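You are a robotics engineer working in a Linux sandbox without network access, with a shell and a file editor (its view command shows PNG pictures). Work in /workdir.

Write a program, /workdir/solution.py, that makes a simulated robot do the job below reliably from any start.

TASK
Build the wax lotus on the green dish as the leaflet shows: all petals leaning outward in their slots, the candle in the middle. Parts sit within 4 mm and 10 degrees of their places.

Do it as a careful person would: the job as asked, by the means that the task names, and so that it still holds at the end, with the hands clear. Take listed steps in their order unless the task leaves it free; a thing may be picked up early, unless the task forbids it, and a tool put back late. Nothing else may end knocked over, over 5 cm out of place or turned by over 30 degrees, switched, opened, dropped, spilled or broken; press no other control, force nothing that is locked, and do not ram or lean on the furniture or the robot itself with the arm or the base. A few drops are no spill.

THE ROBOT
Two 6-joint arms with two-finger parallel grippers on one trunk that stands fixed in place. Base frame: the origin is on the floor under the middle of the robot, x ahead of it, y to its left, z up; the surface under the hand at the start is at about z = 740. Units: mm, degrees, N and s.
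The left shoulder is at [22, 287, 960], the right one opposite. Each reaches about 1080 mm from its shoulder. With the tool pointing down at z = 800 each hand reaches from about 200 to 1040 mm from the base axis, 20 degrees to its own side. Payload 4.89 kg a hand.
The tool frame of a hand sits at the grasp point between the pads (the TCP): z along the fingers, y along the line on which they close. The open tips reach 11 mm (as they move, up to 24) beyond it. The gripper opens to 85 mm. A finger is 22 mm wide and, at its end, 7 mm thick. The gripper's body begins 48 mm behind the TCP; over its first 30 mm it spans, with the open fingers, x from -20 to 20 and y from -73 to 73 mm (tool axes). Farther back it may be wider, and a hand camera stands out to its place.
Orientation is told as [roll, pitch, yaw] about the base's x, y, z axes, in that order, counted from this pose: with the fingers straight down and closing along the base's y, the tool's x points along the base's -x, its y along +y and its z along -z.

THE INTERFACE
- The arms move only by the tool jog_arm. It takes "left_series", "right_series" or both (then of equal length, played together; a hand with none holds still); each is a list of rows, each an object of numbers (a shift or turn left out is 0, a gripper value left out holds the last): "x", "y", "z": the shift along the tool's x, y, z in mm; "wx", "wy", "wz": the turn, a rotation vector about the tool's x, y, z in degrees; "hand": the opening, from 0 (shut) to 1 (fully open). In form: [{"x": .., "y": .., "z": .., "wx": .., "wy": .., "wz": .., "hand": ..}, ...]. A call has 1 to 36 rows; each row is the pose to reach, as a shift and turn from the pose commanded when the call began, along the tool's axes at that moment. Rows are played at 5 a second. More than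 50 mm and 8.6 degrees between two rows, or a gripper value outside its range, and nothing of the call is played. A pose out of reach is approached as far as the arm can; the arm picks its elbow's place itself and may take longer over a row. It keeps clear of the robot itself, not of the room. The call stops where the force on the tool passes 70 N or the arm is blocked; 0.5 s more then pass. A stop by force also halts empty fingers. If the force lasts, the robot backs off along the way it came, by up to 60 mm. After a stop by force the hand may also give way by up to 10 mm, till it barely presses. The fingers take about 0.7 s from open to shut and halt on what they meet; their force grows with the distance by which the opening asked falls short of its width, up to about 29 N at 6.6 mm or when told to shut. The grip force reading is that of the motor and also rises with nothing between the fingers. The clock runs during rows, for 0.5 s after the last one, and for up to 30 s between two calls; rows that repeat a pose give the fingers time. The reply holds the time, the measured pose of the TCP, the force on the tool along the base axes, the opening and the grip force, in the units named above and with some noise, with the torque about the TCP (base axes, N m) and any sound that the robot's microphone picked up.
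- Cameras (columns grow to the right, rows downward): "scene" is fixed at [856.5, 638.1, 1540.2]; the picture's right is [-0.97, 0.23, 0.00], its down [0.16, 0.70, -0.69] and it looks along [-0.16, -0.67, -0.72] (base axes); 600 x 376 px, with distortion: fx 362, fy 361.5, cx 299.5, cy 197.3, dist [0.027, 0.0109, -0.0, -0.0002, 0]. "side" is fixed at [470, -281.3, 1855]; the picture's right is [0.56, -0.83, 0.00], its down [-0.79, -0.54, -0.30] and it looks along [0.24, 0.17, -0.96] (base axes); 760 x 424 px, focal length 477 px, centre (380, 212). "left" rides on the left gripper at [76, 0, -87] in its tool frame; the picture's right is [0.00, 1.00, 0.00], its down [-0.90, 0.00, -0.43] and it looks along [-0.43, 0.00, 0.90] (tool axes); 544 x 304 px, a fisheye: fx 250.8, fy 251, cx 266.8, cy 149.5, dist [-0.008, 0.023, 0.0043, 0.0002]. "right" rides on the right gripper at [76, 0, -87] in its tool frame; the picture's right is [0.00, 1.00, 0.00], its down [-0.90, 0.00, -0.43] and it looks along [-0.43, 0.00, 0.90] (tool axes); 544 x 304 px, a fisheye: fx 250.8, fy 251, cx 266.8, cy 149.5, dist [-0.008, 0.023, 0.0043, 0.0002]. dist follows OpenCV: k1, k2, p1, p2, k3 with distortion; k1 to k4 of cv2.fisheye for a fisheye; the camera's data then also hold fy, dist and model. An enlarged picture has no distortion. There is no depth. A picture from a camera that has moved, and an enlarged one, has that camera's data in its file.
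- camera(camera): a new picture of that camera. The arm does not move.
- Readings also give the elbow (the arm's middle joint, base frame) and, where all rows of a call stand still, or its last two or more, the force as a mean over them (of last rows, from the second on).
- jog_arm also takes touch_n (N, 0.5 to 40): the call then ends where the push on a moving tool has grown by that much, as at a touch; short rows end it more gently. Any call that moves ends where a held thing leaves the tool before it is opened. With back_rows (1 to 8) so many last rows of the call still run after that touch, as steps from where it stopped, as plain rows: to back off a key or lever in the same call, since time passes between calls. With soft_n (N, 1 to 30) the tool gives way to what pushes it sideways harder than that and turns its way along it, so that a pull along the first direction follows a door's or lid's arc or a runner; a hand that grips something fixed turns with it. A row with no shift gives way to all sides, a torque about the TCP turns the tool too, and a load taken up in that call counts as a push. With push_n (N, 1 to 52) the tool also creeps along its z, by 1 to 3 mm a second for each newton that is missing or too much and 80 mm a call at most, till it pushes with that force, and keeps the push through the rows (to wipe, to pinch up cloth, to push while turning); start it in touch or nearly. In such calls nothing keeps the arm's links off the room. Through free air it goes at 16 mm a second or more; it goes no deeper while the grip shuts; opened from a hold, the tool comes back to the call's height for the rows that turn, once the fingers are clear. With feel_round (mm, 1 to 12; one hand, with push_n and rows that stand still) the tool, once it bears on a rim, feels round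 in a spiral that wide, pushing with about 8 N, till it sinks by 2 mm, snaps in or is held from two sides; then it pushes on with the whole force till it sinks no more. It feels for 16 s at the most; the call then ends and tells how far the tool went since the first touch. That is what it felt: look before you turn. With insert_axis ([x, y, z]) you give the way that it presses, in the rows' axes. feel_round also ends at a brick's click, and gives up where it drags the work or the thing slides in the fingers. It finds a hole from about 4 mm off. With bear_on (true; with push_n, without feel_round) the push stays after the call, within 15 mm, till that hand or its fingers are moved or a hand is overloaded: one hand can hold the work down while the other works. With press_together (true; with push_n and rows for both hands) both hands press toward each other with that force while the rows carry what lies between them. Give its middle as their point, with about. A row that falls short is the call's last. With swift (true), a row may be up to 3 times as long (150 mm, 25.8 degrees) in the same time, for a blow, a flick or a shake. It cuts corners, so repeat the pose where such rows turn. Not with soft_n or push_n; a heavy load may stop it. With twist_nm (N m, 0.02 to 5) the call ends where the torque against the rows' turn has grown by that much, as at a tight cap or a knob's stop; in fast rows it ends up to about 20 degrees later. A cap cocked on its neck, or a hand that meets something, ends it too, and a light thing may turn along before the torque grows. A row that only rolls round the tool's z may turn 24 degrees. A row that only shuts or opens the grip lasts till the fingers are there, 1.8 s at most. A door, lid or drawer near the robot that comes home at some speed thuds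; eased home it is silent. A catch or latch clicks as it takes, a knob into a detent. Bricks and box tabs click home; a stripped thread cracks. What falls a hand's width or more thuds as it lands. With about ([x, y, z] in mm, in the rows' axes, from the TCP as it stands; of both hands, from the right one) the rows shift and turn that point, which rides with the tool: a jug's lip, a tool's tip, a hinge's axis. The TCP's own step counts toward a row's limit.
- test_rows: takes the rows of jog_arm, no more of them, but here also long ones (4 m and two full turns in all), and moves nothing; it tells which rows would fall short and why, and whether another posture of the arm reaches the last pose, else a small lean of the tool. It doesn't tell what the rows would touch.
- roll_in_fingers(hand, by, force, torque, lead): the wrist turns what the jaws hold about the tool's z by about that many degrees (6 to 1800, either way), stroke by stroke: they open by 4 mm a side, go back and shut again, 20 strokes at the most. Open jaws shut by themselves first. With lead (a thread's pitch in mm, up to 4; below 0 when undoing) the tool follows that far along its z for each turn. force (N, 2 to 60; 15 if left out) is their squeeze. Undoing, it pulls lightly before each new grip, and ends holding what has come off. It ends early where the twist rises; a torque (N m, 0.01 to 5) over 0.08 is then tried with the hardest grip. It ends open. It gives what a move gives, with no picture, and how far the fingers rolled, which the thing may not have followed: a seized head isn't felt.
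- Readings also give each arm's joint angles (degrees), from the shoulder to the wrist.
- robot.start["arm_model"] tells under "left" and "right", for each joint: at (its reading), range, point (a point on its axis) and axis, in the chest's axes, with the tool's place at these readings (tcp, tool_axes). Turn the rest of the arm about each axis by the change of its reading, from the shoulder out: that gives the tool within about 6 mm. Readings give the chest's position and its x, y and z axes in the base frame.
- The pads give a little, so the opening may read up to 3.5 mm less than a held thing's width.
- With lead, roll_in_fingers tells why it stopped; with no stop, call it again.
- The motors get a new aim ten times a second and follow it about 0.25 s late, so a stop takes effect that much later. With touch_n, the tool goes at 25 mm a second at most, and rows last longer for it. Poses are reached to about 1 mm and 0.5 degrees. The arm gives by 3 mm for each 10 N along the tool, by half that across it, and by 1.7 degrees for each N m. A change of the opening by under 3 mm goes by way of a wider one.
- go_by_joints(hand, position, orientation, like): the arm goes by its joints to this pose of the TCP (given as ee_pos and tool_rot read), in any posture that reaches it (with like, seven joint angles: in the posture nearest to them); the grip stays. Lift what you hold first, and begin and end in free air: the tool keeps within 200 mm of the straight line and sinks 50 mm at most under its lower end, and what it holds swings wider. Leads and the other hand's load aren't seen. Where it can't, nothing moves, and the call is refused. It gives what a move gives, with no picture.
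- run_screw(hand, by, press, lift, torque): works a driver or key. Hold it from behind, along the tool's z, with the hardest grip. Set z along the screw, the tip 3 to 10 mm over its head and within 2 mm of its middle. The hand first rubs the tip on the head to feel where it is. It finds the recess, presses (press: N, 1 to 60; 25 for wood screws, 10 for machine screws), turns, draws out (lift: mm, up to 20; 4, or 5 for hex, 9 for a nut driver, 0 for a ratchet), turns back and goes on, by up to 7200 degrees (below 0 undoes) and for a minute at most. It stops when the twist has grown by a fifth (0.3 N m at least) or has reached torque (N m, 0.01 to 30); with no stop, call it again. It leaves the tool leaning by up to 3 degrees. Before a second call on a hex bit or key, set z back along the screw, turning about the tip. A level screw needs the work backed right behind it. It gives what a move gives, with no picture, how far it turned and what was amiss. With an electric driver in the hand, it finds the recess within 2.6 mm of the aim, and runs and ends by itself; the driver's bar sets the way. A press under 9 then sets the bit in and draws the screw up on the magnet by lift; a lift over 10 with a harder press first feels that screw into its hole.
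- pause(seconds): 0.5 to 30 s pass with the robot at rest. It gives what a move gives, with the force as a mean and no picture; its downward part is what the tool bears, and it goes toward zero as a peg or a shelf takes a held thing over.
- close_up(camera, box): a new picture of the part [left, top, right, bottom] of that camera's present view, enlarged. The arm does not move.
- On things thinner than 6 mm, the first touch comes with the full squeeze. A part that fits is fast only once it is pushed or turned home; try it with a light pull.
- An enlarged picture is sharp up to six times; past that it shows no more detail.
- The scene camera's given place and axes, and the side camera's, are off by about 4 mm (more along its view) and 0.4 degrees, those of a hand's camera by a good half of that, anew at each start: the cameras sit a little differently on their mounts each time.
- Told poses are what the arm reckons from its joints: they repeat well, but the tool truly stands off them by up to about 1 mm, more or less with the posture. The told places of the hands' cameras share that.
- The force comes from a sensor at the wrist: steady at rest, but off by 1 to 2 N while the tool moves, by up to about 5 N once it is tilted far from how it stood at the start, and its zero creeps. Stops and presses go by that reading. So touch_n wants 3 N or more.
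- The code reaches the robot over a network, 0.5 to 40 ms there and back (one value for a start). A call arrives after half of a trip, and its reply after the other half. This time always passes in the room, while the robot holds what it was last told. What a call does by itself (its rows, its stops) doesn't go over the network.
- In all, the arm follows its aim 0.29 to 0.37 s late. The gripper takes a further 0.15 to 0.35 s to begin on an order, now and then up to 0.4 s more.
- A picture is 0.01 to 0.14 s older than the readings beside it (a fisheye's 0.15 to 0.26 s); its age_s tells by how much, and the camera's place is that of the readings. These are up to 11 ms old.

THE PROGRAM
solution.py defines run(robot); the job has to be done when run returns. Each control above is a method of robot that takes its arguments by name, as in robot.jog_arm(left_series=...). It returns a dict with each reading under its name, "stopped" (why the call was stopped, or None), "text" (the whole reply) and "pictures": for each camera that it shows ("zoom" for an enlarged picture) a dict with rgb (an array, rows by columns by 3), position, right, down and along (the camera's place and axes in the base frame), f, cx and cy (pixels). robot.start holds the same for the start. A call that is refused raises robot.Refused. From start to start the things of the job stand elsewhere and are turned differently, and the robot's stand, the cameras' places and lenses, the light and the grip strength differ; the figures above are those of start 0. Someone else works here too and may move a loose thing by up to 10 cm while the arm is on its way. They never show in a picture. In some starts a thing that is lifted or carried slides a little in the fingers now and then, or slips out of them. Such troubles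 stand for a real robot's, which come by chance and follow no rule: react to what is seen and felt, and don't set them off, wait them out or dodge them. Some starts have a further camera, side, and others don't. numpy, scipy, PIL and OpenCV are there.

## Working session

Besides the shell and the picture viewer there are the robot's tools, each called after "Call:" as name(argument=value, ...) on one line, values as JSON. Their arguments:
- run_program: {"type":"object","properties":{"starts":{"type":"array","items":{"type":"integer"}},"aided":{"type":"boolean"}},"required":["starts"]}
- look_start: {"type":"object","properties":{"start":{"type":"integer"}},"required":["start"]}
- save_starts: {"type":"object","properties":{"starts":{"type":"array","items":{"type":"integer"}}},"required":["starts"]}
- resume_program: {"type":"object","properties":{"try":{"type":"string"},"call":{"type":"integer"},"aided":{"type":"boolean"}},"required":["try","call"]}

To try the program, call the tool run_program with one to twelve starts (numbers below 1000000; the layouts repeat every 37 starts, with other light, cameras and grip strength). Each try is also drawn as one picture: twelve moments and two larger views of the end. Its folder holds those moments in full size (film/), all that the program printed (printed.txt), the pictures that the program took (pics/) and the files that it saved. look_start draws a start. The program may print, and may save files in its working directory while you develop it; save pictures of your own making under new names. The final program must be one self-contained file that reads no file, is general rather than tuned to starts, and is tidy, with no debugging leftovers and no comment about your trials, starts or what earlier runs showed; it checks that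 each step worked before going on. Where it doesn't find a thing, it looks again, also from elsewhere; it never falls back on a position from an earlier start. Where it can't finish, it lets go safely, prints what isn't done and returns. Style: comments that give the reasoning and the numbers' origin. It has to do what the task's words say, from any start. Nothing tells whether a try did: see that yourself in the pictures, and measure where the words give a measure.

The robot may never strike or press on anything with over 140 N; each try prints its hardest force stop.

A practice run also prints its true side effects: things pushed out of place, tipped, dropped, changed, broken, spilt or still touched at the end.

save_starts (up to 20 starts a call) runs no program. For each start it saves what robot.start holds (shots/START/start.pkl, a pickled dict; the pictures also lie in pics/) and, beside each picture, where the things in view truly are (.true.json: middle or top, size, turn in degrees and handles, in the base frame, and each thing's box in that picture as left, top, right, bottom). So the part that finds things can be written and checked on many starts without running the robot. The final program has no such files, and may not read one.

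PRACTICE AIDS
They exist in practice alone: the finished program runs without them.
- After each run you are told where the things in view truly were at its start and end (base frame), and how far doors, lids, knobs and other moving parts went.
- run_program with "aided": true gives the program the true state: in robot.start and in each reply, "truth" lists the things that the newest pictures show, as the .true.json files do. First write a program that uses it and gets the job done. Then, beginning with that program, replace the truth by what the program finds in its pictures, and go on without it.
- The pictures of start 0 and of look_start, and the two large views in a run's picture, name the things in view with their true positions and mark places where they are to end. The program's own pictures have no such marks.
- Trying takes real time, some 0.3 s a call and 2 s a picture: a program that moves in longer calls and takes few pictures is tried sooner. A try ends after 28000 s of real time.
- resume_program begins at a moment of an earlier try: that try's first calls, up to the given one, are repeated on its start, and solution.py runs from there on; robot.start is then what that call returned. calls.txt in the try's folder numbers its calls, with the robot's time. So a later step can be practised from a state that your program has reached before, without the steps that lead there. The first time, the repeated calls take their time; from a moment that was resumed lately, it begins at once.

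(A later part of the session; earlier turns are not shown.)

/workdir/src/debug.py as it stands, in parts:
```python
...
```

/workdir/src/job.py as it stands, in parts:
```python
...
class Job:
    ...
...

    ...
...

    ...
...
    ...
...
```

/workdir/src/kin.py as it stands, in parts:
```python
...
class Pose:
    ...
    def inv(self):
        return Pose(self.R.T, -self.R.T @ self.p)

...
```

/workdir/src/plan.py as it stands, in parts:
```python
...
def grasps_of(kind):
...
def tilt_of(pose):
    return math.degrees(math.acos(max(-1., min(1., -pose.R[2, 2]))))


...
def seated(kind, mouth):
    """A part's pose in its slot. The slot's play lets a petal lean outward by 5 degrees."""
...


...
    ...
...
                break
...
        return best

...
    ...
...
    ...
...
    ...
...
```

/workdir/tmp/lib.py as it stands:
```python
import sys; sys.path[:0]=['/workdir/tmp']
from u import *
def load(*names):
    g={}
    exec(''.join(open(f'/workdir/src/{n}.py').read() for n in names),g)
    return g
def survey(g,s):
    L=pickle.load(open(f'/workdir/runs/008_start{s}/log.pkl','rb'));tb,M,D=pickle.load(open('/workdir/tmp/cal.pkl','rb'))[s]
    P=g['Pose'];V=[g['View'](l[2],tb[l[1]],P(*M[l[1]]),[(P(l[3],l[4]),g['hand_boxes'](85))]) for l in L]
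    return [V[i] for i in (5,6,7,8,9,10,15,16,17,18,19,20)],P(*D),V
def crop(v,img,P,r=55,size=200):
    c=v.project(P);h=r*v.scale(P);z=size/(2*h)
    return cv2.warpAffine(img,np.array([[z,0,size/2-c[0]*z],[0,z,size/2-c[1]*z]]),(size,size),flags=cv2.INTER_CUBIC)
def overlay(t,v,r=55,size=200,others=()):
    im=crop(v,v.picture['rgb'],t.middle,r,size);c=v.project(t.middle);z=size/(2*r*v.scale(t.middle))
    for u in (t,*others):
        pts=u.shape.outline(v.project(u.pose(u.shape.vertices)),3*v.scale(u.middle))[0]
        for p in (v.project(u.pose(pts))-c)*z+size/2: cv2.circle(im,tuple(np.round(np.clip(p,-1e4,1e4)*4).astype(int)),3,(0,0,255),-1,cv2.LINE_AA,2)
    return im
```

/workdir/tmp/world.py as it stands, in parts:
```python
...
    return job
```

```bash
    posts = [block(*SLOT_OUT, -12, 0, pose=slot) for kind in RINGS for slot in slots_of(kind)]
    tiers = [lathe((DISH_RADIUS, 0), (DISH_RADIUS, 11.5), (60, 13)), lathe((47, 0), (47, 21)), lathe((32, 0), (32, 29)),
             lathe((SOCKET_OUT, 0), (SOCKET_OUT, SOCKET_TOP))]
    return Shape(2.5, *tiers, *posts)


def mouths_of(kind, dish):
    """The slots for a kind of part, in the base frame."""
    return [dish @ mouth for mouth in (slots_of(kind) if kind in RINGS else [Pose(p=UP * SOCKET_TOP)])]


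def seated(kind, mouth):
    """A part's pose in its slot. The slot's play lets a petal lean outward by 5 degrees."""
    return mouth @ (Pose(rot_x(-5), [0, -0.5, 0]) if kind in RINGS else Pose()).shifted(-SINK[kind] * UP)


class Room:
    """The table, the walls and the given things, for measuring the free space around a hand or an arm."""

    def __init__(self, things, borders, floor=TABLE):
        self.points = np.concatenate([thing.cloud for thing in things] + [np.zeros((1, 3))])
        self.tree, self.borders, self.floor = cKDTree(self.points, balanced_tree=False), borders, floor

    def finger_gap(self, pose, opening, shut=None):
        gap = min(10., 3 * (finger_tips(pose, opening, shut) - self.floor))    # a touch on the table does no harm
        if gap > 0:
            middles, halves = (boxes[:8] for boxes in hand_boxes(opening, shut))
            span = (abs(middles) + halves).max(0) + 6
            near = self.points[self.tree.query_ball_point(pose([0, 0, -6]), math.hypot(span[1], 32), return_sorted=False)]
            near = (near - pose.p) @ pose.R
            gap = min(gap, box_gap(near[(abs(near) < span).all(1)], middles, halves))
        return gap

    def body_gap(self, balls):
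        x, y, z, r = balls.T
        # The neighbour's table on the left holds only low things, so the arm may reach over it a little.
        walls = np.minimum.reduce([self.borders[1] - x - 10, y - self.borders[2] - 10, self.borders[3] + 130 - y, z - TABLE])
        return (np.minimum(walls, self.tree.query(balls[:, :3], distance_upper_bound=110)[0]) - r).min()

    def part_gap(self, points):
        return min(self.tree.query(points, distance_upper_bound=40)[0].min(), 40)

    def covers(self, part):
        """Whether something stands in the way of lifting a part straight up."""
        return self.part_gap((part.cloud[::3] + UP * np.arange(8, 70, 4)[:, None, None]).reshape(-1, 3)) < 1.3


# ---------------------------------------------------------------- choosing how to move a part
class Planner:
    """Rates the ways to pick one part up, to pass it to the other hand and to set it into a free slot."""

    def __init__(self, job, part, more=()):
        self.job, self.part, self.kind = job, part, part.kind
        others = [thing for thing in job.things if thing is not part] + list(more)
        self.room = Room(others, job.borders, min(TABLE, part.lowest))
        self.parked = {hand: hand.other.balls(hand.other.home) for hand in job.hands}
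        self.slots, self.slot_costs = [], {}
        for index, mouth in job.free_slots(self.kind):
            shape = part.at(seated(self.kind, mouth)).cloud
            loose = Room([thing for thing in job.loose() if thing is not part], job.borders).part_gap(shape)
            spins = range(0, 360, 90) if self.kind == 'candle' else (0,)
            self.slots += [(2 * tightness(loose, 30), index, mouth @ Pose(rot_z(spin))) for spin in spins if loose > 2]

    def stance(self, hand, opening, *poses, other=None):
        """The cost of the arm's standing at these poses, with the other arm at home or as given."""
        gap = 99.
        for pose in poses:
            balls = arm_balls(hand, pose, opening)
            if balls is None:
                return NEVER
            apart = ball_gap(balls, self.parked[hand]) - 15 if other is None else ball_gap(balls, other)
            gap = min(gap, self.room.body_gap(balls), apart)
        return tightness(gap, 15) if gap > 0 else NEVER

    @functools.cached_property
    def open_grasps(self):
        """The grasps that leave the fingers room where the part lies, with their costs, cheapest first."""
        rated = []
        for grasp in grasps_of(self.kind):
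            if self.part.pose.R[2] @ grasp.pose.R[:, 2] < -math.cos(math.radians(MAX_TILT)):
                pose = self.part.pose @ grasp.pose
                gap = self.room.finger_gap(pose, grasp.opening, grasp.width)
                if gap > self.job.least_gap:
                    failed = sum(np.linalg.norm(pose.p - other.p) < 10 and pose.R[:, 2] @ other.R[:, 2] > 0.94
                                 for other in self.job.failed)
                    rated.append((grasp.cost + (tilt_of(pose) / 35) ** 2 + tightness(gap, 5) + 2 * failed, grasp))
        return sorted(rated, key=lambda option: option[0])

    def picks(self, hands, names=None):
        """The ways to pick the part up, as (least cost of this and all later ones, cost, hand, grasp)."""
        for bound, grasp in self.open_grasps:
            if (names is None or grasp.name in names) and grasp.fits:
                lifted = min(self.room.finger_gap((self.part.pose @ grasp.pose).shifted(UP * h), grasp.width) for h in (15, 35))
                for hand, way in itertools.product(hands if lifted > self.job.least_gap else (), grasp.both_ways):
                    pose = self.part.pose @ way.pose
                    stance = self.stance(hand, way.opening, pose, pose.backed(HOVER), pose.shifted(UP * (CRUISE - TABLE)))
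                    if stance < NEVER:
                        yield bound, bound + stance + abs(hand.roll(pose) - hand.roll(hand.aim)) / 500, hand, way

    def best_pick(self, hands):
        best = (NEVER, None, None)
        for bound, *option in self.picks(hands):
            if bound > best[0]:
                break
            best = min(best, tuple(option), key=lambda option: option[0])
        return best

    def best_slot(self, hand, grasp):
        """For a part held so: the least cost of setting it in, with the slot's index and its mouth."""
        if (hand, grasp) not in self.slot_costs:
            best, tilt = (NEVER, None, None), tilt_of(grasp.settled)
            # The camera has to look at a petal's inner face or edge to see its tab.
            blind = grasp.name == 'edges' and grasp.settled(CAMERA.p)[1] > 0
            for cost, index, mouth in self.slots if tilt < MAX_TILT else ():
                cost += (tilt / 35) ** 2 + 2 * blind
                pose = mouth.shifted(-SINK[self.kind] * UP) @ grasp.settled
                if cost < best[0]:
                    gap = min(self.room.finger_gap(pose, grasp.release, grasp.width),
                              *(self.room.finger_gap(pose.shifted(UP * h), grasp.width) for h in (10, 25)))
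                    cost += tightness(gap, 4) / 2 if gap > 0 else NEVER
                if cost < best[0]:
                    cost += self.stance(hand, grasp.release, pose, pose.backed(70), pose.shifted(UP * 100))
                    best = min(best, (cost, index, mouth), key=lambda option: option[0])
            self.slot_costs[hand, grasp] = best
        return self.slot_costs[hand, grasp]

    def meeting_cost(self, giver, held, grasp, pose):
        """The cost of passing the part, which is at this pose, from the giver's grasp to the other hand's."""
        give, take = pose @ held.settled, pose @ grasp.pose
        giving, taking = arm_balls(giver, give, held.opening), arm_balls(giver.other, take, grasp.opening)
        if giving is None or taking is None or gap_between(held, grasp) < 2:
            return NEVER
        return self.stance(giver, held.opening, give, give.backed(90), other=taking) / 2 + \
            self.stance(giver.other, grasp.opening, take, take.backed(HOVER), other=giving) / 2

    def best_meeting(self, giver, held):
        """The best hand-over of a part held so: its cost, the other hand's grasp and the part's pose.

        The two tools form a V over the table in front of the dish, each leaning to its own side."""
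        options = []
        for grasp in grasps_of(self.kind):
            between = angle(grasp.pose.R[:, 2], held.settled.R[:, 2])
            if grasp.name in ('edges', 'tip') and grasp.cost < 0.6 and tilt_of(grasp.pose) < 45 and 60 < between < 150 \
                    and grasp.fits:
                cost = grasp.cost + ((between - 100) / 35) ** 2 + tightness(gap_between(held, grasp) - 2, 6)
                options += [(cost + self.best_slot(giver.other, way)[0], way) for way in grasp.both_ways]
        best, place = (NEVER, None, None), self.job.dish.pose.p + [-200, 0, 165]
        for cost, grasp in sorted(options, key=lambda option: option[0])[:8]:
            a, b = held.settled.R[:, 2], grasp.pose.R[:, 2]
            across, up = unit(a - b) * giver.sign, -unit(a + b)
            for leaning in LEANINGS:
                extra = np.linalg.norm(leaning) / 50
                if cost + extra >= best[0]:
                    break
                R = turn(leaning) @ np.array([cross(across, up), across, up])
                pose = Pose(R, place - R @ self.part.shape.middle)
                best = min(best, (cost + extra + self.meeting_cost(giver, held, grasp, pose), grasp, pose),
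                           key=lambda option: option[0])
        return best

    def best_plan(self, hands):
        """The best pick from which the part gets into a slot: (cost, hand, grasp). A hand-over costs 2.5 more."""
        best = (NEVER, None, None)
        for bound, cost, hand, grasp in self.picks(hands, ('edges', 'tip', 'top')):
            if bound > best[0]:
                break
            best = min(best, (cost + self.best_slot(hand, grasp)[0], hand, grasp), key=lambda option: option[0])
        for bound, cost, hand, grasp in itertools.islice(self.picks(hands), 40 * (self.kind in RINGS)):
            if bound + 3.5 > best[0]:
                break
            if cost + 3.5 < best[0]:
                best = min(best, (cost + 2.5 + self.best_meeting(hand, grasp)[0], hand, grasp), key=lambda option: option[0])
        return best

    def best_spot(self, hand, held):
        """The tool pose that lays the part down on a free patch of the table, as nearly in its usual lie as may be."""
        job, rest = self.job, held.settled.R.T @ RESTING[self.kind]
        lean = cross(rest, -UP)                         # in the tool frame, where up is -z
        need = angle(rest, -UP)
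        amount = min(need, 45) if need < 125 else 0
        lay = turn(unit(lean + 1e-9) * amount)
        spots = plan_grid(job.dish.pose.p - [80, 0, 0], 240, 480, 30, TABLE).reshape(-1, 3)
        free = cKDTree(self.room.points[::5, :2]).query(spots[:, :2])[0]
        free = np.minimum.reduce([free, inside(job.borders, spots), np.linalg.norm(spots - job.dish.pose.p, axis=1) - 130])
        costs = np.linalg.norm(spots - hand.aim.p, axis=1) / 300 + np.maximum(0, 110 - free) / 15
        best = (NEVER, None)
        for k, yaw in itertools.product(np.argsort(costs)[:25], range(0, 360, 45)):
            part = self.part.at(Pose(rot_z(yaw) @ DOWN @ lay) @ held.settled.inv())
            pose = part.pose @ held.settled
            low = min(part.lowest, finger_tips(pose, held.opening, held.width))
            pose = pose.shifted(spots[k] - [*part.middle[:2], low])
            cost = costs[k] + abs(hand.roll(pose) - hand.roll(hand.aim)) / 200
            if cost < best[0]:
                cost += self.stance(hand, held.opening, pose, pose.backed(HOVER), pose.shifted(UP * (CRUISE - TABLE)))
                best = min(best, (cost, pose), key=lambda option: option[0])
        return best[1]


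# Turns of the V that the two tools form at a hand-over, smallest first.
LEANINGS = sorted(itertools.product((0, -15, 15, -30, 30), (0, -20, 20, -40), (0, -25, 25, -50, 50)), key=np.linalg.norm)
E
cat > src/job.py <<'E'


# ---------------------------------------------------------------- a hand with its camera and its load
class Trouble(Exception):
    """A step did not work out."""


class Hand(Arm):
    def __init__(self, robot, side):
        super().__init__(robot, side)
        self.home = Pose(DOWN, [330, -self.sign * 370, 1050])
        self.lens = robot.start['pictures'][side]
        self.mount, self.table, self.other = Pose(), None, None
        self.part = self.grasp = None                   # what it holds, and how

    def carried(self, pose=None):
        """The held part, with the tool where it is or at a pose."""
        return self.part.at((pose or self.pose) @ self.grasp.settled.inv())

    def hold(self, part, grasp, pose):
        """Note that the part is held by this sort of grasp, and that it now is at this pose."""
        self.part = part
        self.grasp = Grasp(part.kind, grasp.name, pose.inv() @ self.pose, round(max(self.width, 2)), grasp.play)

    def balls(self, pose):
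        """Balls around the arm with its fingers and its load, or None where it cannot stand so."""
        balls = arm_balls(self, pose, self.width)
        ends = [(*pose([0, side * (self.width / 2 + 5), 0]), 26) for side in (1, -1)]
        return None if balls is None else np.r_[balls, ends + ([(*self.carried(pose).middle, 48)] if self.part else [])]

    def raised(self, pose):
        """The pose, lifted if need be till the fingers and the load pass over all that stands on the table."""
        low = min(finger_tips(pose, round(self.width)), self.carried(pose).lowest if self.part else NEVER)
        return pose.shifted(UP * max(0, CRUISE - low))

    def go(self, *goals, **options):
        """A move that is expected to meet nothing."""
        why = self.move(*goals, **options)
        if why or (self.part and self.width < 1):
            raise Trouble(why or 'the part has left the fingers')

    def feel(self, *goals, force=4, step=4):
        """Move slowly until something is touched. Returns how far short of the last goal that was."""
        self.move(*goals, step=step, rest=1, touch_n=force)
        return (goals[-1].p - self.pose.p) @ unit(goals[-1].p - goals[0].p)

    def box_around(self, point, radius):
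        """The box that holds a ball in the fisheye's picture, where a ray lands at f times its angle."""
        local = (self.pose @ CAMERA).inv()(point)
        centre = [self.lens['cx'], self.lens['cy']] + self.lens['f'] * math.radians(angle(local, UP)) * unit(local[:2] + 1e-9)
        size = np.array(self.lens['rgb'].shape[1::-1]) - 1
        half = min(self.lens['f'] * radius / np.linalg.norm(local), size[1] / 2)
        centre = np.clip(centre, half, size - half)
        return [int(v) for v in (*(centre - half), *(centre + half))]


def table_colour(picture):
    """The commonest colour in a picture of the table."""
    pixels = picture['rgb'][::3, ::3].reshape(-1, 3) + 1.
    colour = np.median(pixels, 0)
    for _ in range(3):
        off = np.log(pixels / colour)
        colour = np.median(pixels[(np.ptp(off, axis=1) < 0.12) & (abs(off[:, 1]) < 0.3)], 0)
    return colour


# ---------------------------------------------------------------- the job
class Job:
    def __init__(self, robot):
        self.robot = robot
        self.hands = right, left = Hand(robot, 'right'), Hand(robot, 'left')
        right.other, left.other = left, right
        self.things, self.dish, self.leaflet = [], None, None
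        self.borders = (0., 2000., -2000., 2000.)       # open, until they have been seen
        self.doubts = []                                # places where something unexplained was seen
        self.failed = []                                # tool poses of grasps that did not work
        self.least_gap = 0.3

    def loose(self, kind=None):
        return [thing for thing in self.things if thing.kind in COUNTS and kind in (None, thing.kind) and thing.slot is None]

    def built(self):
        return [thing for thing in self.things if thing.slot is not None]

    def free_slots(self, kind):
        taken = [thing.slot for thing in self.built() if thing.kind == kind]
        return [(index, mouth) for index, mouth in enumerate(mouths_of(kind, self.dish.pose)) if index not in taken]

    # ------------------------------------------------------------ getting about
    def clearance(self, hand, poses, room):
        """The least gap that the arm leaves to the room and to the other arm on these poses."""
        other, gap = hand.other.balls(hand.other.pose), NEVER
        for pose in poses:
            balls = hand.balls(pose)
            if balls is None:
                return -NEVER
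            gap = min(gap, room.body_gap(balls), NEVER if other is None else ball_gap(balls, other))
        return gap

    def room_for(self, hand):
        return Room([thing for thing in self.things if thing not in (hand.part, hand.other.part)], self.borders)

    def route(self, hand, goal):
        """Poses that lead to a goal: up, across and down; if that is barred, by way of upright poses nearer home."""
        room, start, end = self.room_for(hand), hand.raised(hand.aim), hand.raised(goal)

        def nearer(pose, share, rise):
            p = pose.p + (hand.home.p - pose.p) * share + UP * rise
            return hand.pose_of(p, -UP, hand.roll(pose))

        ways = [[], *([nearer(a, share, rise) for a in ends] for share, rise in ((0, 0), (0.2, 0), (0, 100), (0.4, 60), (0.7, 0))
                      for ends in ([end], [start], [start, end]))]
        needed = min(15, self.clearance(hand, [end], room) - 1, max(self.clearance(hand, [start], room) - 1, -10))
        best = (-10., None)
        for way in ways:
            stops = [start, *way, end]
            gap = self.clearance(hand, [pose for a, b in zip(stops, stops[1:]) for pose in hand.line(a, b, 30.)], room)
            if gap > best[0]:
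                best = (gap, stops)
                if gap >= needed:
                    break
        if best[1] is None:
            raise Trouble('no free way for the arm')
        return best[1] + [goal]

    def travel(self, hand, goal, **options):
        hand.go(*self.route(hand, goal), **options)

    def park(self, hand):
        if hand.aim.gap(hand.home)[0] > 10:
            # The roll is kept within a quarter turn, which keeps the camera off the wall and the trunk.
            self.travel(hand, hand.pose_of(hand.home.p, -UP, float(np.clip(hand.roll(hand.aim), -90, 90))))

    # ------------------------------------------------------------ looking
    def zoom(self, hand, box):
        picture = self.robot.close_up(camera=hand.side, box=box)['pictures']['zoom']
        if hand.table is None:
            hand.table = table_colour(picture)
        screens = [(each.pose, hand_boxes(round(each.width))) for each in self.hands]
        screens += [leaflet_screen(self.leaflet)] if self.leaflet else []
        return View(picture, hand.table, hand.mount, screens, hand.offset)

    def look(self, hand, point, radius):
        return self.zoom(hand, hand.box_around(point, radius))

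    def stand_for(self, hand, point, yaw, slant, distance, above=8.):
        """Go to a viewpoint, or to a like one that the arm can take. Tells whether there was one."""
        room = self.room_for(hand)
        for more, turned in sorted(itertools.product(range(0, 45, 5), (0, -30, 30, -60, 60)), key=lambda o: o[0] + abs(o[1]) / 3):
            pose = viewpoint(point, yaw + turned, slant + more, distance, above)
            if self.clearance(hand, [pose], room) > 15:
                self.travel(hand, pose, opening=85, rest=3)
                return True
        return False

    def find_dish(self, hand):
        """Roughly where the dish is, from high over the middle of the table, or else from beside that."""
        for x, y in ((680, -50), (680, -250), (680, 150), (480, -50), (850, -50)):
            if self.stand_for(hand, np.array([x, y, TABLE]), 0, 5, 450, 13):
                near = green_spot(self.zoom(hand, [120, 0, 420, 180]))
                if near is not None:
                    return near
        raise Trouble('the dish was not found')

    def calibrate(self, hand):
        """Four views of the dish's rims tell its pose and how the camera really sits on the hand."""
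        near = self.find_dish(hand)
        for shift in (0, 20, -20):
            views = []
            for yaw, slant, distance in ((0, 5, 230), (0, 40, 240), (75, 30, 220), (-75, 30, 220)):
                if self.stand_for(hand, near + 30 * UP, yaw + shift + 25 * hand.sign, slant, distance):
                    views.append(self.look(hand, near + 30 * UP, 85))
            pose = search_dish(views[0], near)
            pose, mount, agreeing = max((fit_dish(views, pose, reaches, calibrate=True)
                                         for reaches in ((3, 2, 1.2, 0.8), (4.5, 3, 2, 1.5, 1.2, 0.8))), key=lambda r: r[2])
            note('calibrated', hand.side, pose.p, turn_of(pose.R)[2], mount.p, turn_of(mount.R), agreeing)  # DEBUG
            if agreeing > 330:                          # of 516 samples, some 460 agree with a right fit
                break
        else:
            raise Trouble('the dish does not look as expected')
        if self.dish is None:
            self.dish = Thing('green', Pose(pose.R, [*pose.p[:2], TABLE]), dish_shape())
            self.things.append(self.dish)
        hand.mount, hand.offset = mount, hand.offset + self.dish.pose.p - pose.p
        hand.read(hand.reply)
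        hand.aim = hand.pose

    def sweep(self, hand, shift=0):
        """Six views that cover this hand's half of the table."""
        self.park(hand.other)
        views = []
        for x, y, slant in ((-200, 130, 0), (30, 130, 5), (270, 130, 22), (270, 360, 22), (30, 360, 5), (-200, 360, 0)):
            point = self.dish.pose.p + [x - shift / 2, -hand.sign * (y + shift), 0]
            if self.stand_for(hand, point, 20 * hand.sign * (y < 200), slant, 400 / math.cos(math.radians(slant)), 5):
                views.append(self.zoom(hand, [122, 0, 412, 280]))
        self.park(hand)
        return views

    def take_stock(self, views):
        """Build the picture of the table anew from views of all of it."""
        grid = plan_grid(self.dish.pose.p, 480, 680, 4, TABLE)
        if self.leaflet is None:
            self.borders, self.leaflet = find_borders(views, grid), find_leaflet(views, grid)
            for view in views:
                view.screens += [leaflet_screen(self.leaflet)] if self.leaflet else []
        self.things = [self.dish, *self.built(), *find_racks(views, grid + 8 * UP)] + [self.leaflet] * bool(self.leaflet)
        self.doubts = discover([view.behind(self.built()) for view in views], self.things, self.borders)
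        print('found', {kind: len(self.loose(kind)) for kind in COUNTS})

    def nearest_hand(self, point):
        return self.hands[int(point[1] > self.dish.pose.p[1] + 50)]

    def search(self, place):
        """Look at a patch of the table from three sides; drop what is gone from it and add what is new."""
        hand, place = self.nearest_hand(place), np.array([*place[:2], TABLE + 15])
        self.park(hand.other)
        views = [self.look(hand, place, 170).behind(self.built()) for yaw, slant in ((0, 0), (50, 25), (-50, 25))
                 if self.stand_for(hand, place, yaw, slant, 340, 10)]
        for part in self.loose():
            if len(best_views(part, views)) > 1:
                fitted = fit(part, best_views(part, views), (4, 2.5, 1.5, 1))
                part.pose = fitted.pose
                if fitted.quality < GOOD:
                    self.things.remove(part)
        discover(views, self.things, self.borders)
        note('searched', place, {kind: len(self.loose(kind)) for kind in COUNTS})  # DEBUG

    def two_views(self, hand, part, hover, opening):
        """A view of a part from the side of the hover pose and one from that pose."""
        room, pivot = self.room_for(hand), Pose(p=part.middle)
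        sides = [pivot @ Pose(turn(hover.R @ way * amount)) @ pivot.inv() @ hover.backed(15)
                 for amount in (32, 22) for way in ((1, 0, 0), (-1, 0, 0), (0, 1, 0), (0, -1, 0))]
        # Wide apart is best; on the table, so is looking down steeply. In the air the part's face should show.
        line = lambda pose: unit(part.middle - pose(CAMERA.p))
        worth = lambda pose: angle(line(pose), line(hover)) / 30 - hand.aim.gap(pose)[0] / 2000 + \
            (2 * abs(line(pose) @ part.pose.R @ RESTING[part.kind]) if hand.other.part else -2 * line(pose)[2])
        side = max((pose for pose in sides if self.clearance(hand, [pose], room) > 10), key=worth, default=None)
        if side is None:
            raise Trouble('no second viewpoint')
        self.travel(hand, side, opening=max(opening, 60), rest=3)
        first = self.look(hand, part.middle, 65)
        hand.go(hover, rest=3)
        others = [thing for thing in self.things if thing is not part and thing.kind != 'paper']
        return [view.behind(others) for view in (first, self.look(hand, part.middle, 65))]

    def find_again(self, part, views):
        """Refresh a lying part's pose from new views. It may have been nudged, or taken for its mirror image."""
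        best = fit(part, views, (6, 4, 2.5, 1.5, 1))
        if best.quality < 0.75:
            others = [thing for thing in self.things if thing is not part]
            for view in views:
                for _, middle, blob in blobs(part.kind, view, others, self.borders):
                    rival = np.linalg.norm((middle - part.middle)[:2]) < 50 and identify(part.kind, view, blob, views)
                    if rival and rival.quality > best.quality + 0.03 and not any(overlap(rival, other) for other in others):
                        best = rival
        snap('found', best, part)  # DEBUG
        if best.quality < GOOD:
            raise Trouble(f'the {part.kind} part is not where it was')
        part.pose = (right_way_up(best) if part.kind == 'candle' else best).pose

    def find_held(self, hand, views, spread, starts=(0,)):
        """Fit the part that a hand holds, about its place between the pads, from starts turned about the closing line."""
        part = hand.carried()
        part.colour = 'pale' if part.kind == 'white' else part.kind
        pads = hand.pose @ Pose(p=[0, 0, tip_reach(hand.width) - 7])
        reaches = [reach for reach in (6, 4, 2.5, 1.5, 1, 0.7) if reach <= 2 * spread[0]]
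        best = None
        for start in starts:
            trial = fit(part.at(pads @ Pose(rot_y(start)) @ pads.inv() @ part.pose), views, reaches, spread, pads.R, pads.p)
            best = trial if best is None or trial.quality > best.quality + 0.02 else best
            if best.quality > 0.72:
                break
        snap('held', best, part)  # DEBUG
        if best.quality < 0.4:
            raise Trouble(f'the {part.kind} part is not seen in the hand')
        hand.hold(hand.part, hand.grasp, best.pose)
        return best.quality

    # ------------------------------------------------------------ handling
    def close_on(self, hand, part, grasp):
        """From the hover pose onto a part. Where that fails, the hand is back at that pose, empty."""
        pose = part.pose @ grasp.pose
        hand.go(pose.backed(min(HOVER, max(50, (pose.p - hand.aim.p) @ pose.R[:, 2]))), pose.backed(36), opening=grasp.opening, step=30)
        short = hand.feel(pose.backed(35), pose)
        if short < 3:
            if short > 0.7:
                hand.move(hand.aim.backed(0.4), rest=1)         # lets the finger tips slide freely over the table
            hand.grip(0)
            note('closed', grasp.name, short, hand.width, grasp.width, hand.force)  # DEBUG
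            if max(1, grasp.width - 4) < hand.width < grasp.width + 4:
                hand.hold(part, grasp, hand.pose @ grasp.settled.inv())
                return
            hand.grip(grasp.opening)
        self.failed.append(pose)
        hand.move(hand.aim.backed(30), pose.backed(HOVER), step=20)
        raise Trouble(f'the grasp on the {part.kind} part failed')

    def let_go(self, hand, opening, back=70):
        hand.grip(opening)
        hand.part = None
        hand.go(hand.aim.backed(25), hand.aim.backed(back), step=12, rest=3)

    def pick(self, part, choose):
        """Look at a part closely and lift it, by the hand and grasp that choose(planner, hands) rates best."""
        _, hand, grasp = choose(Planner(self, part), self.hands)
        if hand is None:
            raise Trouble(f'no grasp for the {part.kind} part')
        self.park(hand.other)
        self.find_again(part, self.two_views(hand, part, (part.pose @ grasp.pose).backed(HOVER), grasp.opening))
        cost, _, grasp = choose(Planner(self, part), [hand])
        if grasp is None:
            raise Trouble(f'no grasp for the {part.kind} part')
        hover = (part.pose @ grasp.pose).backed(HOVER)
        note('pick', part.kind, part.middle, hand.side, grasp.name, 'cost', cost, 'tilt', tilt_of(hover), 'theta', tilt_of(grasp.pose))  # DEBUG
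        if hover.gap(hand.aim)[1] > 25:
            self.travel(hand, hover)
        self.close_on(hand, part, grasp)
        if hand.feel(hand.aim, hand.aim.shifted(25 * UP), force=8) > 3:
            self.failed.append(part.pose @ grasp.pose)
            self.let_go(hand, grasp.opening, HOVER)
            raise Trouble(f'the {part.kind} part does not come up')
        hand.go(hand.raised(hand.aim), step=25, rest=3)
        return hand

    def pass_over(self, giver):
        """Give the held part to the other hand, which measures it first. Returns that hand."""
        part, taker = giver.part, giver.other
        for _ in range(3):
            cost, grasp, pose = Planner(self, part).best_meeting(giver, giver.grasp)
            note('meeting', cost, grasp and grasp.name, grasp and tilt_of(grasp.pose))  # DEBUG
            if grasp is None:
                break
            self.travel(giver, pose @ giver.grasp.settled)
            part.pose = giver.carried().pose
            views = self.two_views(taker, part, (part.pose @ grasp.pose).backed(HOVER), grasp.opening)
            self.find_held(giver, views, (4, 3, 4, 8, 15, 8), (0, -20, 20, -45, 45, -75, 75))
            part.pose = giver.carried().pose
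            if Planner(self, part).meeting_cost(giver, giver.grasp, grasp, part.pose) < NEVER:
                self.close_on(taker, part, grasp)
                self.let_go(giver, giver.grasp.opening + 2, 90)
                middle = taker.carried().middle
                views = [self.look(hand, middle, 55) for hand in (taker, giver)]
                self.find_held(taker, views, (3, 1, 3, 6, 6, 6, 1.5, 1.5, 1.5), (0, -12, 12))
                self.park(giver)
                return taker
            self.park(taker)
        raise Trouble(f'no way to pass the {part.kind} part over')

    def aim_at(self, hand, index, spin, resting=False):
        """From one picture, measure the held part and the dish. Returns the slot's mouth as this arm reckons it.

        When the part rests on the slot's rim, that gives its height, which a single picture tells least well."""
        kind = hand.part.kind
        view = self.look(hand, hand.carried().pose([0, 0, 15]), 70)
        dish = fit_dish([view.behind(self.built() + [hand.carried()])], self.dish.pose, (2.5, 1.5, 0.8), (1.2, 1.2, 0.7, 0.3))
        note('dish', dish[0].p - self.dish.pose.p, dish[2])  # DEBUG
        mouth = mouths_of(kind, dish[0])[index] @ spin
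        self.find_held(hand, [view.behind(self.built() + [self.dish])], (1.5, 0.5, 1.5, 1.5, 4, 2), (0, -12, 12))
        part = hand.carried()
        if resting:
            ray = unit(part.pose.p - view.pose.p)
            hand.hold(hand.part, hand.grasp, part.pose.shifted(ray * np.clip((mouth.p - part.pose.p)[2] / ray[2], -4, 4)))
        note('aim', (mouth.inv() @ hand.carried().pose).p, turn_of((mouth.inv() @ hand.carried().pose).R))  # DEBUG
        return mouth

    def set_in(self, hand, index, mouth):
        """Set the held part into a slot, let go, and check it."""
        part, kind = hand.part, hand.part.kind
        spin = mouths_of(kind, self.dish.pose)[index].inv() @ mouth
        at = lambda height, x=0., y=0.: mouth @ Pose(p=[x, y, height]) @ hand.grasp.settled
        depth = lambda: -mouth.inv()(hand.carried().pose.p)[2]
        self.travel(hand, at(60))
        hand.go(at(30), step=10, rest=3)
        mouth = self.aim_at(hand, index, spin)
        if hand.feel(at(30), at(4)) > 3:
            note('touched on the way down', depth())  # DEBUG
        # The play in a slot is 1.5 mm each way, so after the measured place those one step around it are tried.
        for x, y in ((0, 0), (0, 0), (0, 1.5), (0, -1.5), (2, 0), (-2, 0), (0, 3), (0, -3)):
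            hand.feel(at(3, x, y), at(-SINK[kind] - 3, x, y), force=5, step=2)
            note('down', x, y, depth(), hand.force)  # DEBUG
            if 0.8 < depth() < SINK[kind] - 1:
                hand.feel(hand.aim, hand.aim.shifted(-UP * (SINK[kind] + 2 - depth())), force=10, step=1.5)
                note('again', depth(), hand.force)  # DEBUG
            if depth() > SINK[kind] - 3 or hand.width < 1:
                break
            mouth = self.aim_at(hand, index, spin, resting=depth() < 3.5)
            hand.go(hand.aim.shifted(UP * max(2, depth() + 3)), step=3, rest=1)
        else:
            raise Trouble(f'the {kind} part does not go into its slot')
        self.let_go(hand, hand.grasp.release)
        part.pose, part.slot = seated(kind, mouths_of(kind, self.dish.pose)[index]), index
        if not self.sits_well(part, [self.look(hand, part.middle, 65)]):
            self.inspect([part])

    def sits_well(self, part, views):
        """Whether the views show a part where it belongs."""
        place = part.at(part.pose)
        place.colour = 'pale' if part.kind == 'white' else part.kind
        views = [view.behind([thing for thing in self.built() if thing is not part] + [self.dish]) for view in views]
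        found = fit(place, views, (3, 2, 1.2), (1.5, 1.5, 1.5, 5, 5, 5), place.pose.R, place.pose(6 * UP))
        snap('seated', found, place)  # DEBUG
        off, turned = found.pose.gap(place.pose)
        return found.quality > 0.45 and off < 3.5 and turned < 9

    def inspect(self, parts):
        """Look at the flower from three sides. A part that is not in its place counts as loose again."""
        hand, middle = min(self.hands, key=lambda hand: hand.aim.gap(self.dish.pose)[0]), self.dish.pose.p + 60 * UP
        self.park(hand.other)
        views = [self.look(hand, middle, 130) for yaw, slant in ((0, 0), (70, 30), (-70, 30))
                 if self.stand_for(hand, middle, yaw + 25 * hand.sign, slant, 290, 10)]
        wrong = [part for part in parts if not self.sits_well(part, views)]
        for part in wrong:
            part.slot = None
        if wrong:
            raise Trouble(f'{len(wrong)} part(s) not in place')

    def put_down(self, hand):
        """Lay the held part on a free patch of the table."""
        part = hand.part
        pose = Planner(self, part).best_spot(hand, hand.grasp)
        if pose is None:
            raise Trouble('no free patch on the table')
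        self.travel(hand, pose.shifted(45 * UP))
        short = hand.feel(hand.aim, pose.shifted(-5 * UP))
        note('put down', pose.p, short)  # DEBUG
        part.pose = hand.carried().pose
        self.let_go(hand, hand.grasp.opening + 4)

    def move_aside(self, part):
        print(f'moving a {part.kind} part out of the way')
        self.put_down(self.pick(part, Planner.best_pick))

    def build_in(self, part):
        hand = self.pick(part, Planner.best_plan)
        if hand.grasp.name in ('edges', 'tip', 'top'):
            self.find_held(hand, [self.look(hand, hand.carried().middle, 60)], (2.5, 0.6, 2.5, 3, 8, 4), (0, -20, 20, -45, 45))
        for _ in range(3):
            cost, index, mouth = Planner(self, part).best_slot(hand, hand.grasp)
            if cost < 6 and hand.grasp.name in ('edges', 'tip', 'top'):
                note('slot', index, cost)  # DEBUG
                self.set_in(hand, index, mouth)
                print(f'{part.kind} part {len(self.built())} is in place')
                return
            hand = self.pass_over(hand)
        raise Trouble(f'no slot within reach for the {part.kind} part')

    # ------------------------------------------------------------ the order of things
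    def in_the_way(self, part):
        """Whether a part that is needed later would touch the red petals, or be hard to get once they stand."""
        ring = [Thing('red', seated('red', mouth)) for _, mouth in self.free_slots('red')]
        if not ring or part.kind == 'red' or np.linalg.norm((part.middle - self.dish.pose.p)[:2]) > 210:
            return False
        room = Room(ring, self.borders)
        return room.part_gap(part.cloud) < 8 or room.covers(part) or \
            Planner(self, part, ring).best_pick(self.hands)[0] > Planner(self, part).best_pick(self.hands)[0] + 1

    def next_move(self, kind):
        """What to do next for this kind: (method, part), or None if no part can be got at."""
        distance = lambda part: np.linalg.norm((part.middle - self.dish.pose.p)[:2])
        options = []
        for part in sorted(self.loose(), key=distance):
            aside = part.kind != kind
            if not aside or self.in_the_way(part):
                planner = Planner(self, part)
                cost = (planner.best_pick if aside else planner.best_plan)(self.hands)[0] + 5 * planner.room.covers(part)
                options.append((cost, self.move_aside if aside else self.build_in, part))
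                if cost < 8:
                    break
        cost, method, part = min(options, key=lambda option: option[0])
        if cost < 8:
            return method, part
        # A hard case: first take away what lies next to it, or else lay it down anew.
        room = Room([part], self.borders)
        for other in sorted(self.loose(), key=lambda other: (other is part, room.part_gap(other.cloud))):
            if room.part_gap(other.cloud) < 25 and Planner(self, other).best_pick(self.hands)[0] < min(cost - 4, 12):
                return self.move_aside, other
        return (method, part) if cost < NEVER else None

    def recover(self, places):
        """After a trouble: empty the hands, and look anew where things may have changed."""
        for hand in sorted(self.hands, key=lambda hand: hand.part is not None):
            if hand.part:
                hand.grip(0)
                places.append(hand.pose.p)
                if hand.width > 1:
                    hand.go(hand.raised(hand.aim), step=8)
                    self.put_down(hand)
                    places[-1] = hand.pose.p
                else:
                    self.things.remove(hand.part)
                    hand.part = None
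            self.park(hand)
        for place in places:
            self.search(place)

    def look_for(self, kind, round):
        """Look for missing parts: where something unexplained was seen, and then over the whole table again."""
        while self.doubts and not self.loose(kind):
            seen, place = self.doubts.pop()
            if seen == kind:
                self.doubts = [doubt for doubt in self.doubts if np.linalg.norm(doubt[1] - place) > 80]
                self.search(place)
        if not self.loose(kind):
            self.take_stock([view for hand in self.hands for view in self.sweep(hand, (40, -40, 0)[round % 3])])

    def build(self):
        views = []
        for hand in self.hands:
            self.park(hand.other)
            self.calibrate(hand)
            views += self.sweep(hand)
        self.take_stock(views)
        troubles, searches, places = 0, 0, None
        while troubles < 40 and searches < 6:
            part = None
            try:
                if places is not None:
                    self.recover(places)
                    places = None
                kind = next((kind for kind in COUNTS if self.free_slots(kind)), None)
                if kind is None:
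                    self.inspect(self.built())
                    return
                move = self.loose(kind) and self.next_move(kind)
                if move:
                    method, part = move
                    place = part.middle
                    method(part)
                else:
                    searches += 1
                    self.things = [thing for thing in self.things if thing not in self.loose(kind)]
                    self.look_for(kind, searches)
            except (Trouble, self.robot.Refused) as trouble:
                print('trouble:', str(trouble)[:120])
                troubles += 1
                places = [place] if part else []


def run(robot):
    job = Job(robot)
    try:
        job.build()
    except Trouble as trouble:
        print('trouble:', trouble)
    for hand in job.hands:
        job.park(hand)
    missing = {kind: len(job.free_slots(kind)) for kind in COUNTS if job.free_slots(kind)} if job.dish else COUNTS
    print(f'not done, parts missing from the dish: {missing}' if missing else 'the lotus is built')
E
cat > src/debug.py <<'E'


import pickle, time, traceback, builtins, os
LOG, T0, JOB = [], time.time(), []
np.set_printoptions(precision=1, suppress=True, linewidth=200)
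def _f(x): return f'{x:.2f}' if isinstance(x, (float, np.floating)) else str(x)
def note(*a):
    t = max(h.reply['t'] for h in JOB[0].hands) if JOB else 0
    with open('log.txt', 'a') as f: f.write(f'{t:6.0f} {time.time() - T0:5.0f} c{CALLS[0]} ' + ' '.join(map(_f, a)) + '\n')
def print(*a):
    note('##', *a)
    if not str(a[0]).endswith('in place') or 'trouble' in str(a[0]): builtins.print(*a)
def snap(tag, found, before):
    d = before.pose.inv() @ found.pose
    ids = [v.id for v in found.views]
    note(tag, found.kind, 'q', found.quality, 'views', ids, 'moved', d.p, turn_of(d.R), 'up', found.pose.R[2] * 10, 'low', found.lowest - TABLE)
    dump(('fit', tag, found.kind, found.colour, (found.pose.R, found.pose.p), (before.pose.R, before.pose.p), found.quality, ids, [v.pose.p for v in found.views]))
def dump(entry):
    with open('log.pkl', 'ab') as f: pickle.dump(entry, f)
_zoom, _init, _run, CALLS = Job.zoom, Job.__init__, run, [0]
def zoom(self, hand, box):
    v = _zoom(self, hand, box); v.id = len(LOG); LOG.append(0)
    pic = {k: x for k, x in v.picture.items() if k != 'rgb'}
    dump(('view', v.id, hand.side, cv2.imencode('.png', v.picture['rgb'])[1], pic, hand.table, (hand.mount.R, hand.mount.p), hand.offset,
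          [(h.pose.R, h.pose.p, h.width) for h in self.hands], [(t.kind, t.pose.R, t.pose.p, t.slot, len(t.shape.vertices)) for t in self.things], self.borders))
    return v
def init(self, robot):
    _init(self, robot); JOB[:] = [self]
Job.zoom, Job.__init__ = zoom, init
class Counted:
    def __init__(self, robot): self._r = robot
    def __getattr__(self, name):
        x = getattr(self._r, name)
        if name not in ('jog_arm', 'close_up', 'camera', 'pause'): return x
        def call(**k):
            CALLS[0] += 1; r = x(**k)
            if r.get('stopped') and 'touch_n' not in k: note('STOP', r['stopped'][:200])
            extra = [l for l in r['text'].split('\n') if any(w in l for w in ('sound', 'hear', 'thud', 'click', 'crack'))]
            if extra: note('SOUND', extra)
            return r
        return call
def run(robot):
    if 'LIMIT' in globals():
        _set = Job.build_in
        def limited(self, part):
            if len(self.built()) >= LIMIT: raise SystemError('limit')
            _set(self, part)
        Job.build_in = limited
    try: _run(Counted(robot))
    except Exception: builtins.print(traceback.format_exc()[-900:]); note(traceback.format_exc())
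    builtins.print('built', len(JOB[0].built()), 'real', round(time.time() - T0), 'cpu', round(time.process_time()))
E
cat > build.sh <<'E'
#!/bin/sh
# ./build.sh [extra python line]  -> debug build;  ./build.sh final -> clean build
cd /workdir
if [ "$1" = final ]; then cat src/head.py src/kin.py src/hand.py src/cam.py src/shapes.py src/dish.py src/find.py src/plan.py src/job.py | grep -v '# DEBUG' > solution.py
else cat src/head.py src/kin.py src/hand.py src/cam.py src/shapes.py src/dish.py src/find.py src/plan.py src/job.py src/debug.py > solution.py; echo "$1" >> solution.py; fi
python -c "import ast;ast.parse(open('solution.py').read())" && wc -l solution.py
E
chmod +x build.sh; ./build.sh
cat > tmp/world.py <<'E'
from lib import *
import time,types
g=load('head','kin','hand','cam','shapes','dish','find','plan','job');g['note']=g['snap']=lambda *a:None;globals().update(g)
np.set_printoptions(suppress=True,linewidth=220,precision=1)
@functools.lru_cache(None)
def rack_shape(n):
    for (l,w),xs,ys in RACKS:
        s=Shape(3.5,block(l/2,w/2,0,BOARD,.8),*[block(5.6,9.5,BOARD,POST,pose=Pose(p=[x,y,0])) for x in xs for y in ys])
        if len(s.vertices)==n: return s
WEDGE=Shape(8.,hull([[x-32,y,z] for y in (-213,213) for x,z in ((0,0),(138,284),(145,284),(145,0))]));DS=dish_shape()
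def thing(k,R,p,n): return Thing(k,Pose(R,p),WEDGE if k=='paper' else rack_shape(n) if k=='wood' else DS if k=='green' else None)
def new_job(s):
    job=Job(types.SimpleNamespace(start=pickle.load(open(f'/workdir/shots/{s%20}/start.pkl','rb'))))
    for h in job.hands: h.pose=h.aim=h.home
    return job
def world(s):
    B,D,T=pickle.load(open('/workdir/tmp/worlds.pkl','rb'))[s];job=new_job(s)
    job.borders=B;job.dish=Thing('green',Pose(D[0],[*D[1][:2],740]),DS);job.things=[job.dish]+[thing(k,R,p,n) for k,R,p,q,n in T]
    for t in job.things:
        if t.kind=='candle' and t.pose.R[2,2]<0: t.pose=t.pose@Pose(rot_x(180),UP*87)
    return job
E
cat > tmp/simplan.py <<'E'
from world import *
for s in map(int,sys.argv[1:]):
    job=world(s);out=[];t00=time.time()
    for n in range(40):
        kind=next((k for k in COUNTS if job.free_slots(k)),None)
        if not kind: break
        t0=time.time();mv=job.next_move(kind);t1=time.time()-t0
        if not mv: out.append(f'STUCK {[(p.middle,p.pose.R[2]) for p in job.loose(kind)]}');break
        m,part=mv;P=Planner(job,part)
        if m==job.move_aside:
            c,h,gr=P.best_pick(job.hands);pose=P.best_spot(h,gr);part.pose=pose@gr.settled.inv();out.append(f'[aside {part.kind[0]} {gr.name} {c:.1f} ({t1:.0f}s)]')
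        else:
            c,h,gr=P.best_plan(job.hands);cs,i,mouth=P.best_slot(h,gr);txt=f'{part.kind[0]}{h.side[0].upper()} {gr.name}'
            if cs>=6 or gr.name not in('edges','tip','top'):
                cm,g2,pose=P.best_meeting(h,gr);cs,i,mouth=P.best_slot(h.other,g2);txt+=f'>{g2.name}'
            part.pose,part.slot=seated(kind,mouth),i;out.append(f'{txt} {c:.1f}/{cs:.1f}'+(f' ({t1:.0f}s)' if t1>2.5 else ''))
    print(s,round(time.time()-t00),'|'.join(out))
E
python tmp/simplan.py 0 1 3
```

```text
/dev/vda        252G  2.1G   80G   3% /
1866 solution.py
Still running in the background as job /tmp/bash_jobs.1000/08012656faf7 (pid 3001).
```

```bash
cd /workdir; cat /tmp/bash_jobs.1000/08012656faf7/stdout /tmp/bash_jobs.1000/08012656faf7/stderr; kill -- -$(cat /tmp/bash_jobs.1000/08012656faf7/pid); cat > tmp/t.py <<'E'
from world import *
import cProfile,pstats
job=world(0)
pr=cProfile.Profile();pr.enable()
for part in job.loose('red')[:3]+job.loose('white')[:1]:
    t0=time.time();P=Planner(job,part);n=len(P.open_grasps);t1=time.time();c,h,gr=P.best_pick(job.hands);t2=time.time();print(part.kind,n,t1-t0,c,gr and gr.name,t2-t1,flush=True)
    c,h,gr=P.best_plan(job.hands);print('  ',c,gr and gr.name,time.time()-t2,flush=True)
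pr.disable();pstats.Stats(pr).sort_stats('cumtime').print_stats(22)
E
timeout 200 python tmp/t.py | cut -c1-150
```

```text
/dev/vda        252G  2.1G   80G   3% /
1866 solution.py
red 420 0.37125682830810547 0.09924965325804291 edges 0.035119056701660156
   0.8113068660491216 edges 1.4082961082458496
red 417 0.15480732917785645 0.051155977574191214 edges 0.01726984977722168
   0.9551342674592255 edges 1.1995785236358643
red 382 0.3133890628814697 1.5696426242034394 collar 0.4900205135345459
   3.1214944072620563 edges 0.275343656539917
white 141 0.5053777694702148 1.5940726109470562 collar 0.08697819709777832
   5.021500247489893 edges 0.3293163776397705
         844419 function calls (843991 primitive calls) in 5.187 seconds

   Ordered by: cumulative time
   List reduced from 163 to 22 due to restriction <22>

   ncalls  tottime  percall  cumtime  percall filename:lineno(function)
        4    0.002    0.001    3.212    0.803 <string>:1227(best_plan)
      877    0.014    0.000    2.368    0.003 <string>:1130(stance)
      261    0.033    0.000    2.206    0.008 <string>:1174(best_slot)
     1967    1.628    0.001    1.748    0.001 <string>:1100(body_gap)
      307    0.008    0.000    1.633    0.005 <string>:1155(picks)
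     4101    0.586    0.000    1.041    0.000 <string>:1090(finger_gap)
     3527    0.277    0.000    1.014    0.000 <string>:207(box_gap)
        4    0.040    0.010    1.000    0.250 <string>:1141(open_grasps)
    30493    0.863    0.000    0.863    0.000 {method 'reduce' of 'numpy.ufunc' objects}
      153    0.004    0.000    0.765    0.005 <string>:993(fits)
        4    0.000    0.000    0.629    0.157 <string>:1166(best_pick)
     2223    0.092    0.000    0.493    0.000 <string>:224(arm_balls)
        2    0.002    0.001    0.473    0.237 <string>:1015(grasps_of)
     4142    0.074    0.000    0.470    0.000 <string>:1002(fan)
     4785    0.005    0.000    0.468    0.000 {method 'max' of 'numpy.ndarray' objects}
        4    0.002    0.000    0.345    0.086 <string>:1118(__init__)
     1437    0.006    0.000    0.261    0.000 <string>:1185(<genexpr>)
     2223    0.060    0.000    0.231    0.000 <string>:124(joints)
```

```bash
cd /workdir; sed -i 's/^    print(s,round/    print(s,round/; s/        m,part=mv;P=Planner(job,part)/        m,part=mv;P=Planner(job,part)\n        if os.environ.get("V"): print(n,out[-1:],round(t1,1),flush=True)/; 1a import os' tmp/simplan.py; V=1 timeout 120 python tmp/simplan.py 0
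```

```text
0 [] 0.5
1 ['[aside w collar 1.6 (1s)]'] 0.6
2 ['[aside w edges 0.3 (1s)]'] 1.6
3 ['rL edges 3.1/0.3'] 1.6
4 ['rR edges 1.0/0.3'] 1.6
5 ['rL edges 0.1/0.0'] 3.8
6 ['rR edges 2.4/1.9 (4s)'] 2.4
7 ['rL edges 2.4/1.5'] 37.0
```

```bash
cd /workdir; cat > tmp/t.py <<'E'
from world import *
job=world(0)
for n in range(7):
    m,part=job.next_move('red');P=Planner(job,part)
    if m==job.move_aside:
        c,h,gr=P.best_pick(job.hands);pose=P.best_spot(h,gr);part.pose=pose@gr.settled.inv()
    else:
        c,h,gr=P.best_plan(job.hands);cs,i,mouth=P.best_slot(h,gr);part.pose,part.slot=seated('red',mouth),i
print(job.dish.pose.p,[(p.kind,p.middle,job.in_the_way(p)) for p in job.loose('candle')],[i for i,_ in job.free_slots('red')])
for part in job.loose('red'):
    P=Planner(job,part);print(part.middle,[(round(c,1),i) for c,i,_ in P.slots],P.best_pick(job.hands)[0])
    for h in job.hands:
        print(h.side,[(round(math.degrees(math.atan2(x.pose.R[1,2],-x.pose.R[2,2]))),[round(P.best_slot(h,w)[0],1) for w in x.both_ways]) for x in grasps_of('red') if x.name=='edges' and x.cost==0 and tilt_of(x.pose)<58])
    t0=time.time();c,h,gr=P.best_pick(job.hands);print(P.best_meeting(h,gr)[0],time.time()-t0)
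E
timeout 200 python tmp/t.py | cut -c1-450
```

```text
[750.  -93.5 740. ] [('candle', array([865.5, -93.2, 784.3]), False)] [0, 2, 6]
[673.1 267.4 758. ] [(np.float64(1.5), 0), (0.0, 2), (0.0, 6)] 3.4752934326455955
right [(-50, [inf, inf]), (-40, [inf, inf]), (-30, [inf, inf]), (-20, [inf, inf]), (-10, [inf, inf]), (0, [inf, inf]), (10, [inf, inf]), (20, [inf, inf]), (30, [inf, inf]), (40, [inf, inf]), (50, [inf, inf])]
left [(-50, [inf, inf]), (-40, [inf, inf]), (-30, [inf, inf]), (-20, [inf, inf]), (-10, [inf, inf]), (0, [inf, inf]), (10, [inf, inf]), (20, [inf, inf]), (30, [inf, inf]), (40, [inf, inf]), (50, [inf, inf])]
2.152250372250311 0.666795015335083
[762.5 332.4 751. ] [(np.float64(1.5), 0), (0.0, 2), (0.0, 6)] 0.08348630139239654
right [(-50, [inf, inf]), (-40, [inf, inf]), (-30, [inf, inf]), (-20, [inf, inf]), (-10, [inf, inf]), (0, [inf, inf]), (10, [inf, inf]), (20, [inf, inf]), (30, [inf, inf]), (40, [inf, inf]), (50, [inf, inf])]
left [(-50, [inf, inf]), (-40, [inf, inf]), (-30, [inf, inf]), (-20, [inf, inf]), (-10, [inf, inf]), (0, [inf, inf]), (10, [inf, inf]), (20, [inf, inf]), (30, [inf, inf]), (40, [inf, inf]), (50, [inf, inf])]
inf 2.3644864559173584
[1040.8  270.7  751.5] [(np.float64(1.5), 0), (0.0, 2), (0.0, 6)] 0.5999910455830438
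right [(-50, [inf, inf]), (-40, [inf, inf]), (-30, [inf, inf]), (-20, [inf, inf]), (-10, [inf, inf]), (0, [inf, inf]), (10, [inf, inf]), (20, [inf, inf]), (30, [inf, inf]), (40, [inf, inf]), (50, [inf, inf])]
left [(-50, [inf, inf]), (-40, [inf, inf]), (-30, [inf, inf]), (-20, [inf, inf]), (-10, [inf, inf]), (0, [inf, inf]), (10, [inf, inf]), (20, [inf, inf]), (30, [inf, inf]), (40, [inf, inf]), (50, [inf, inf])]
inf 2.5214223861694336
```

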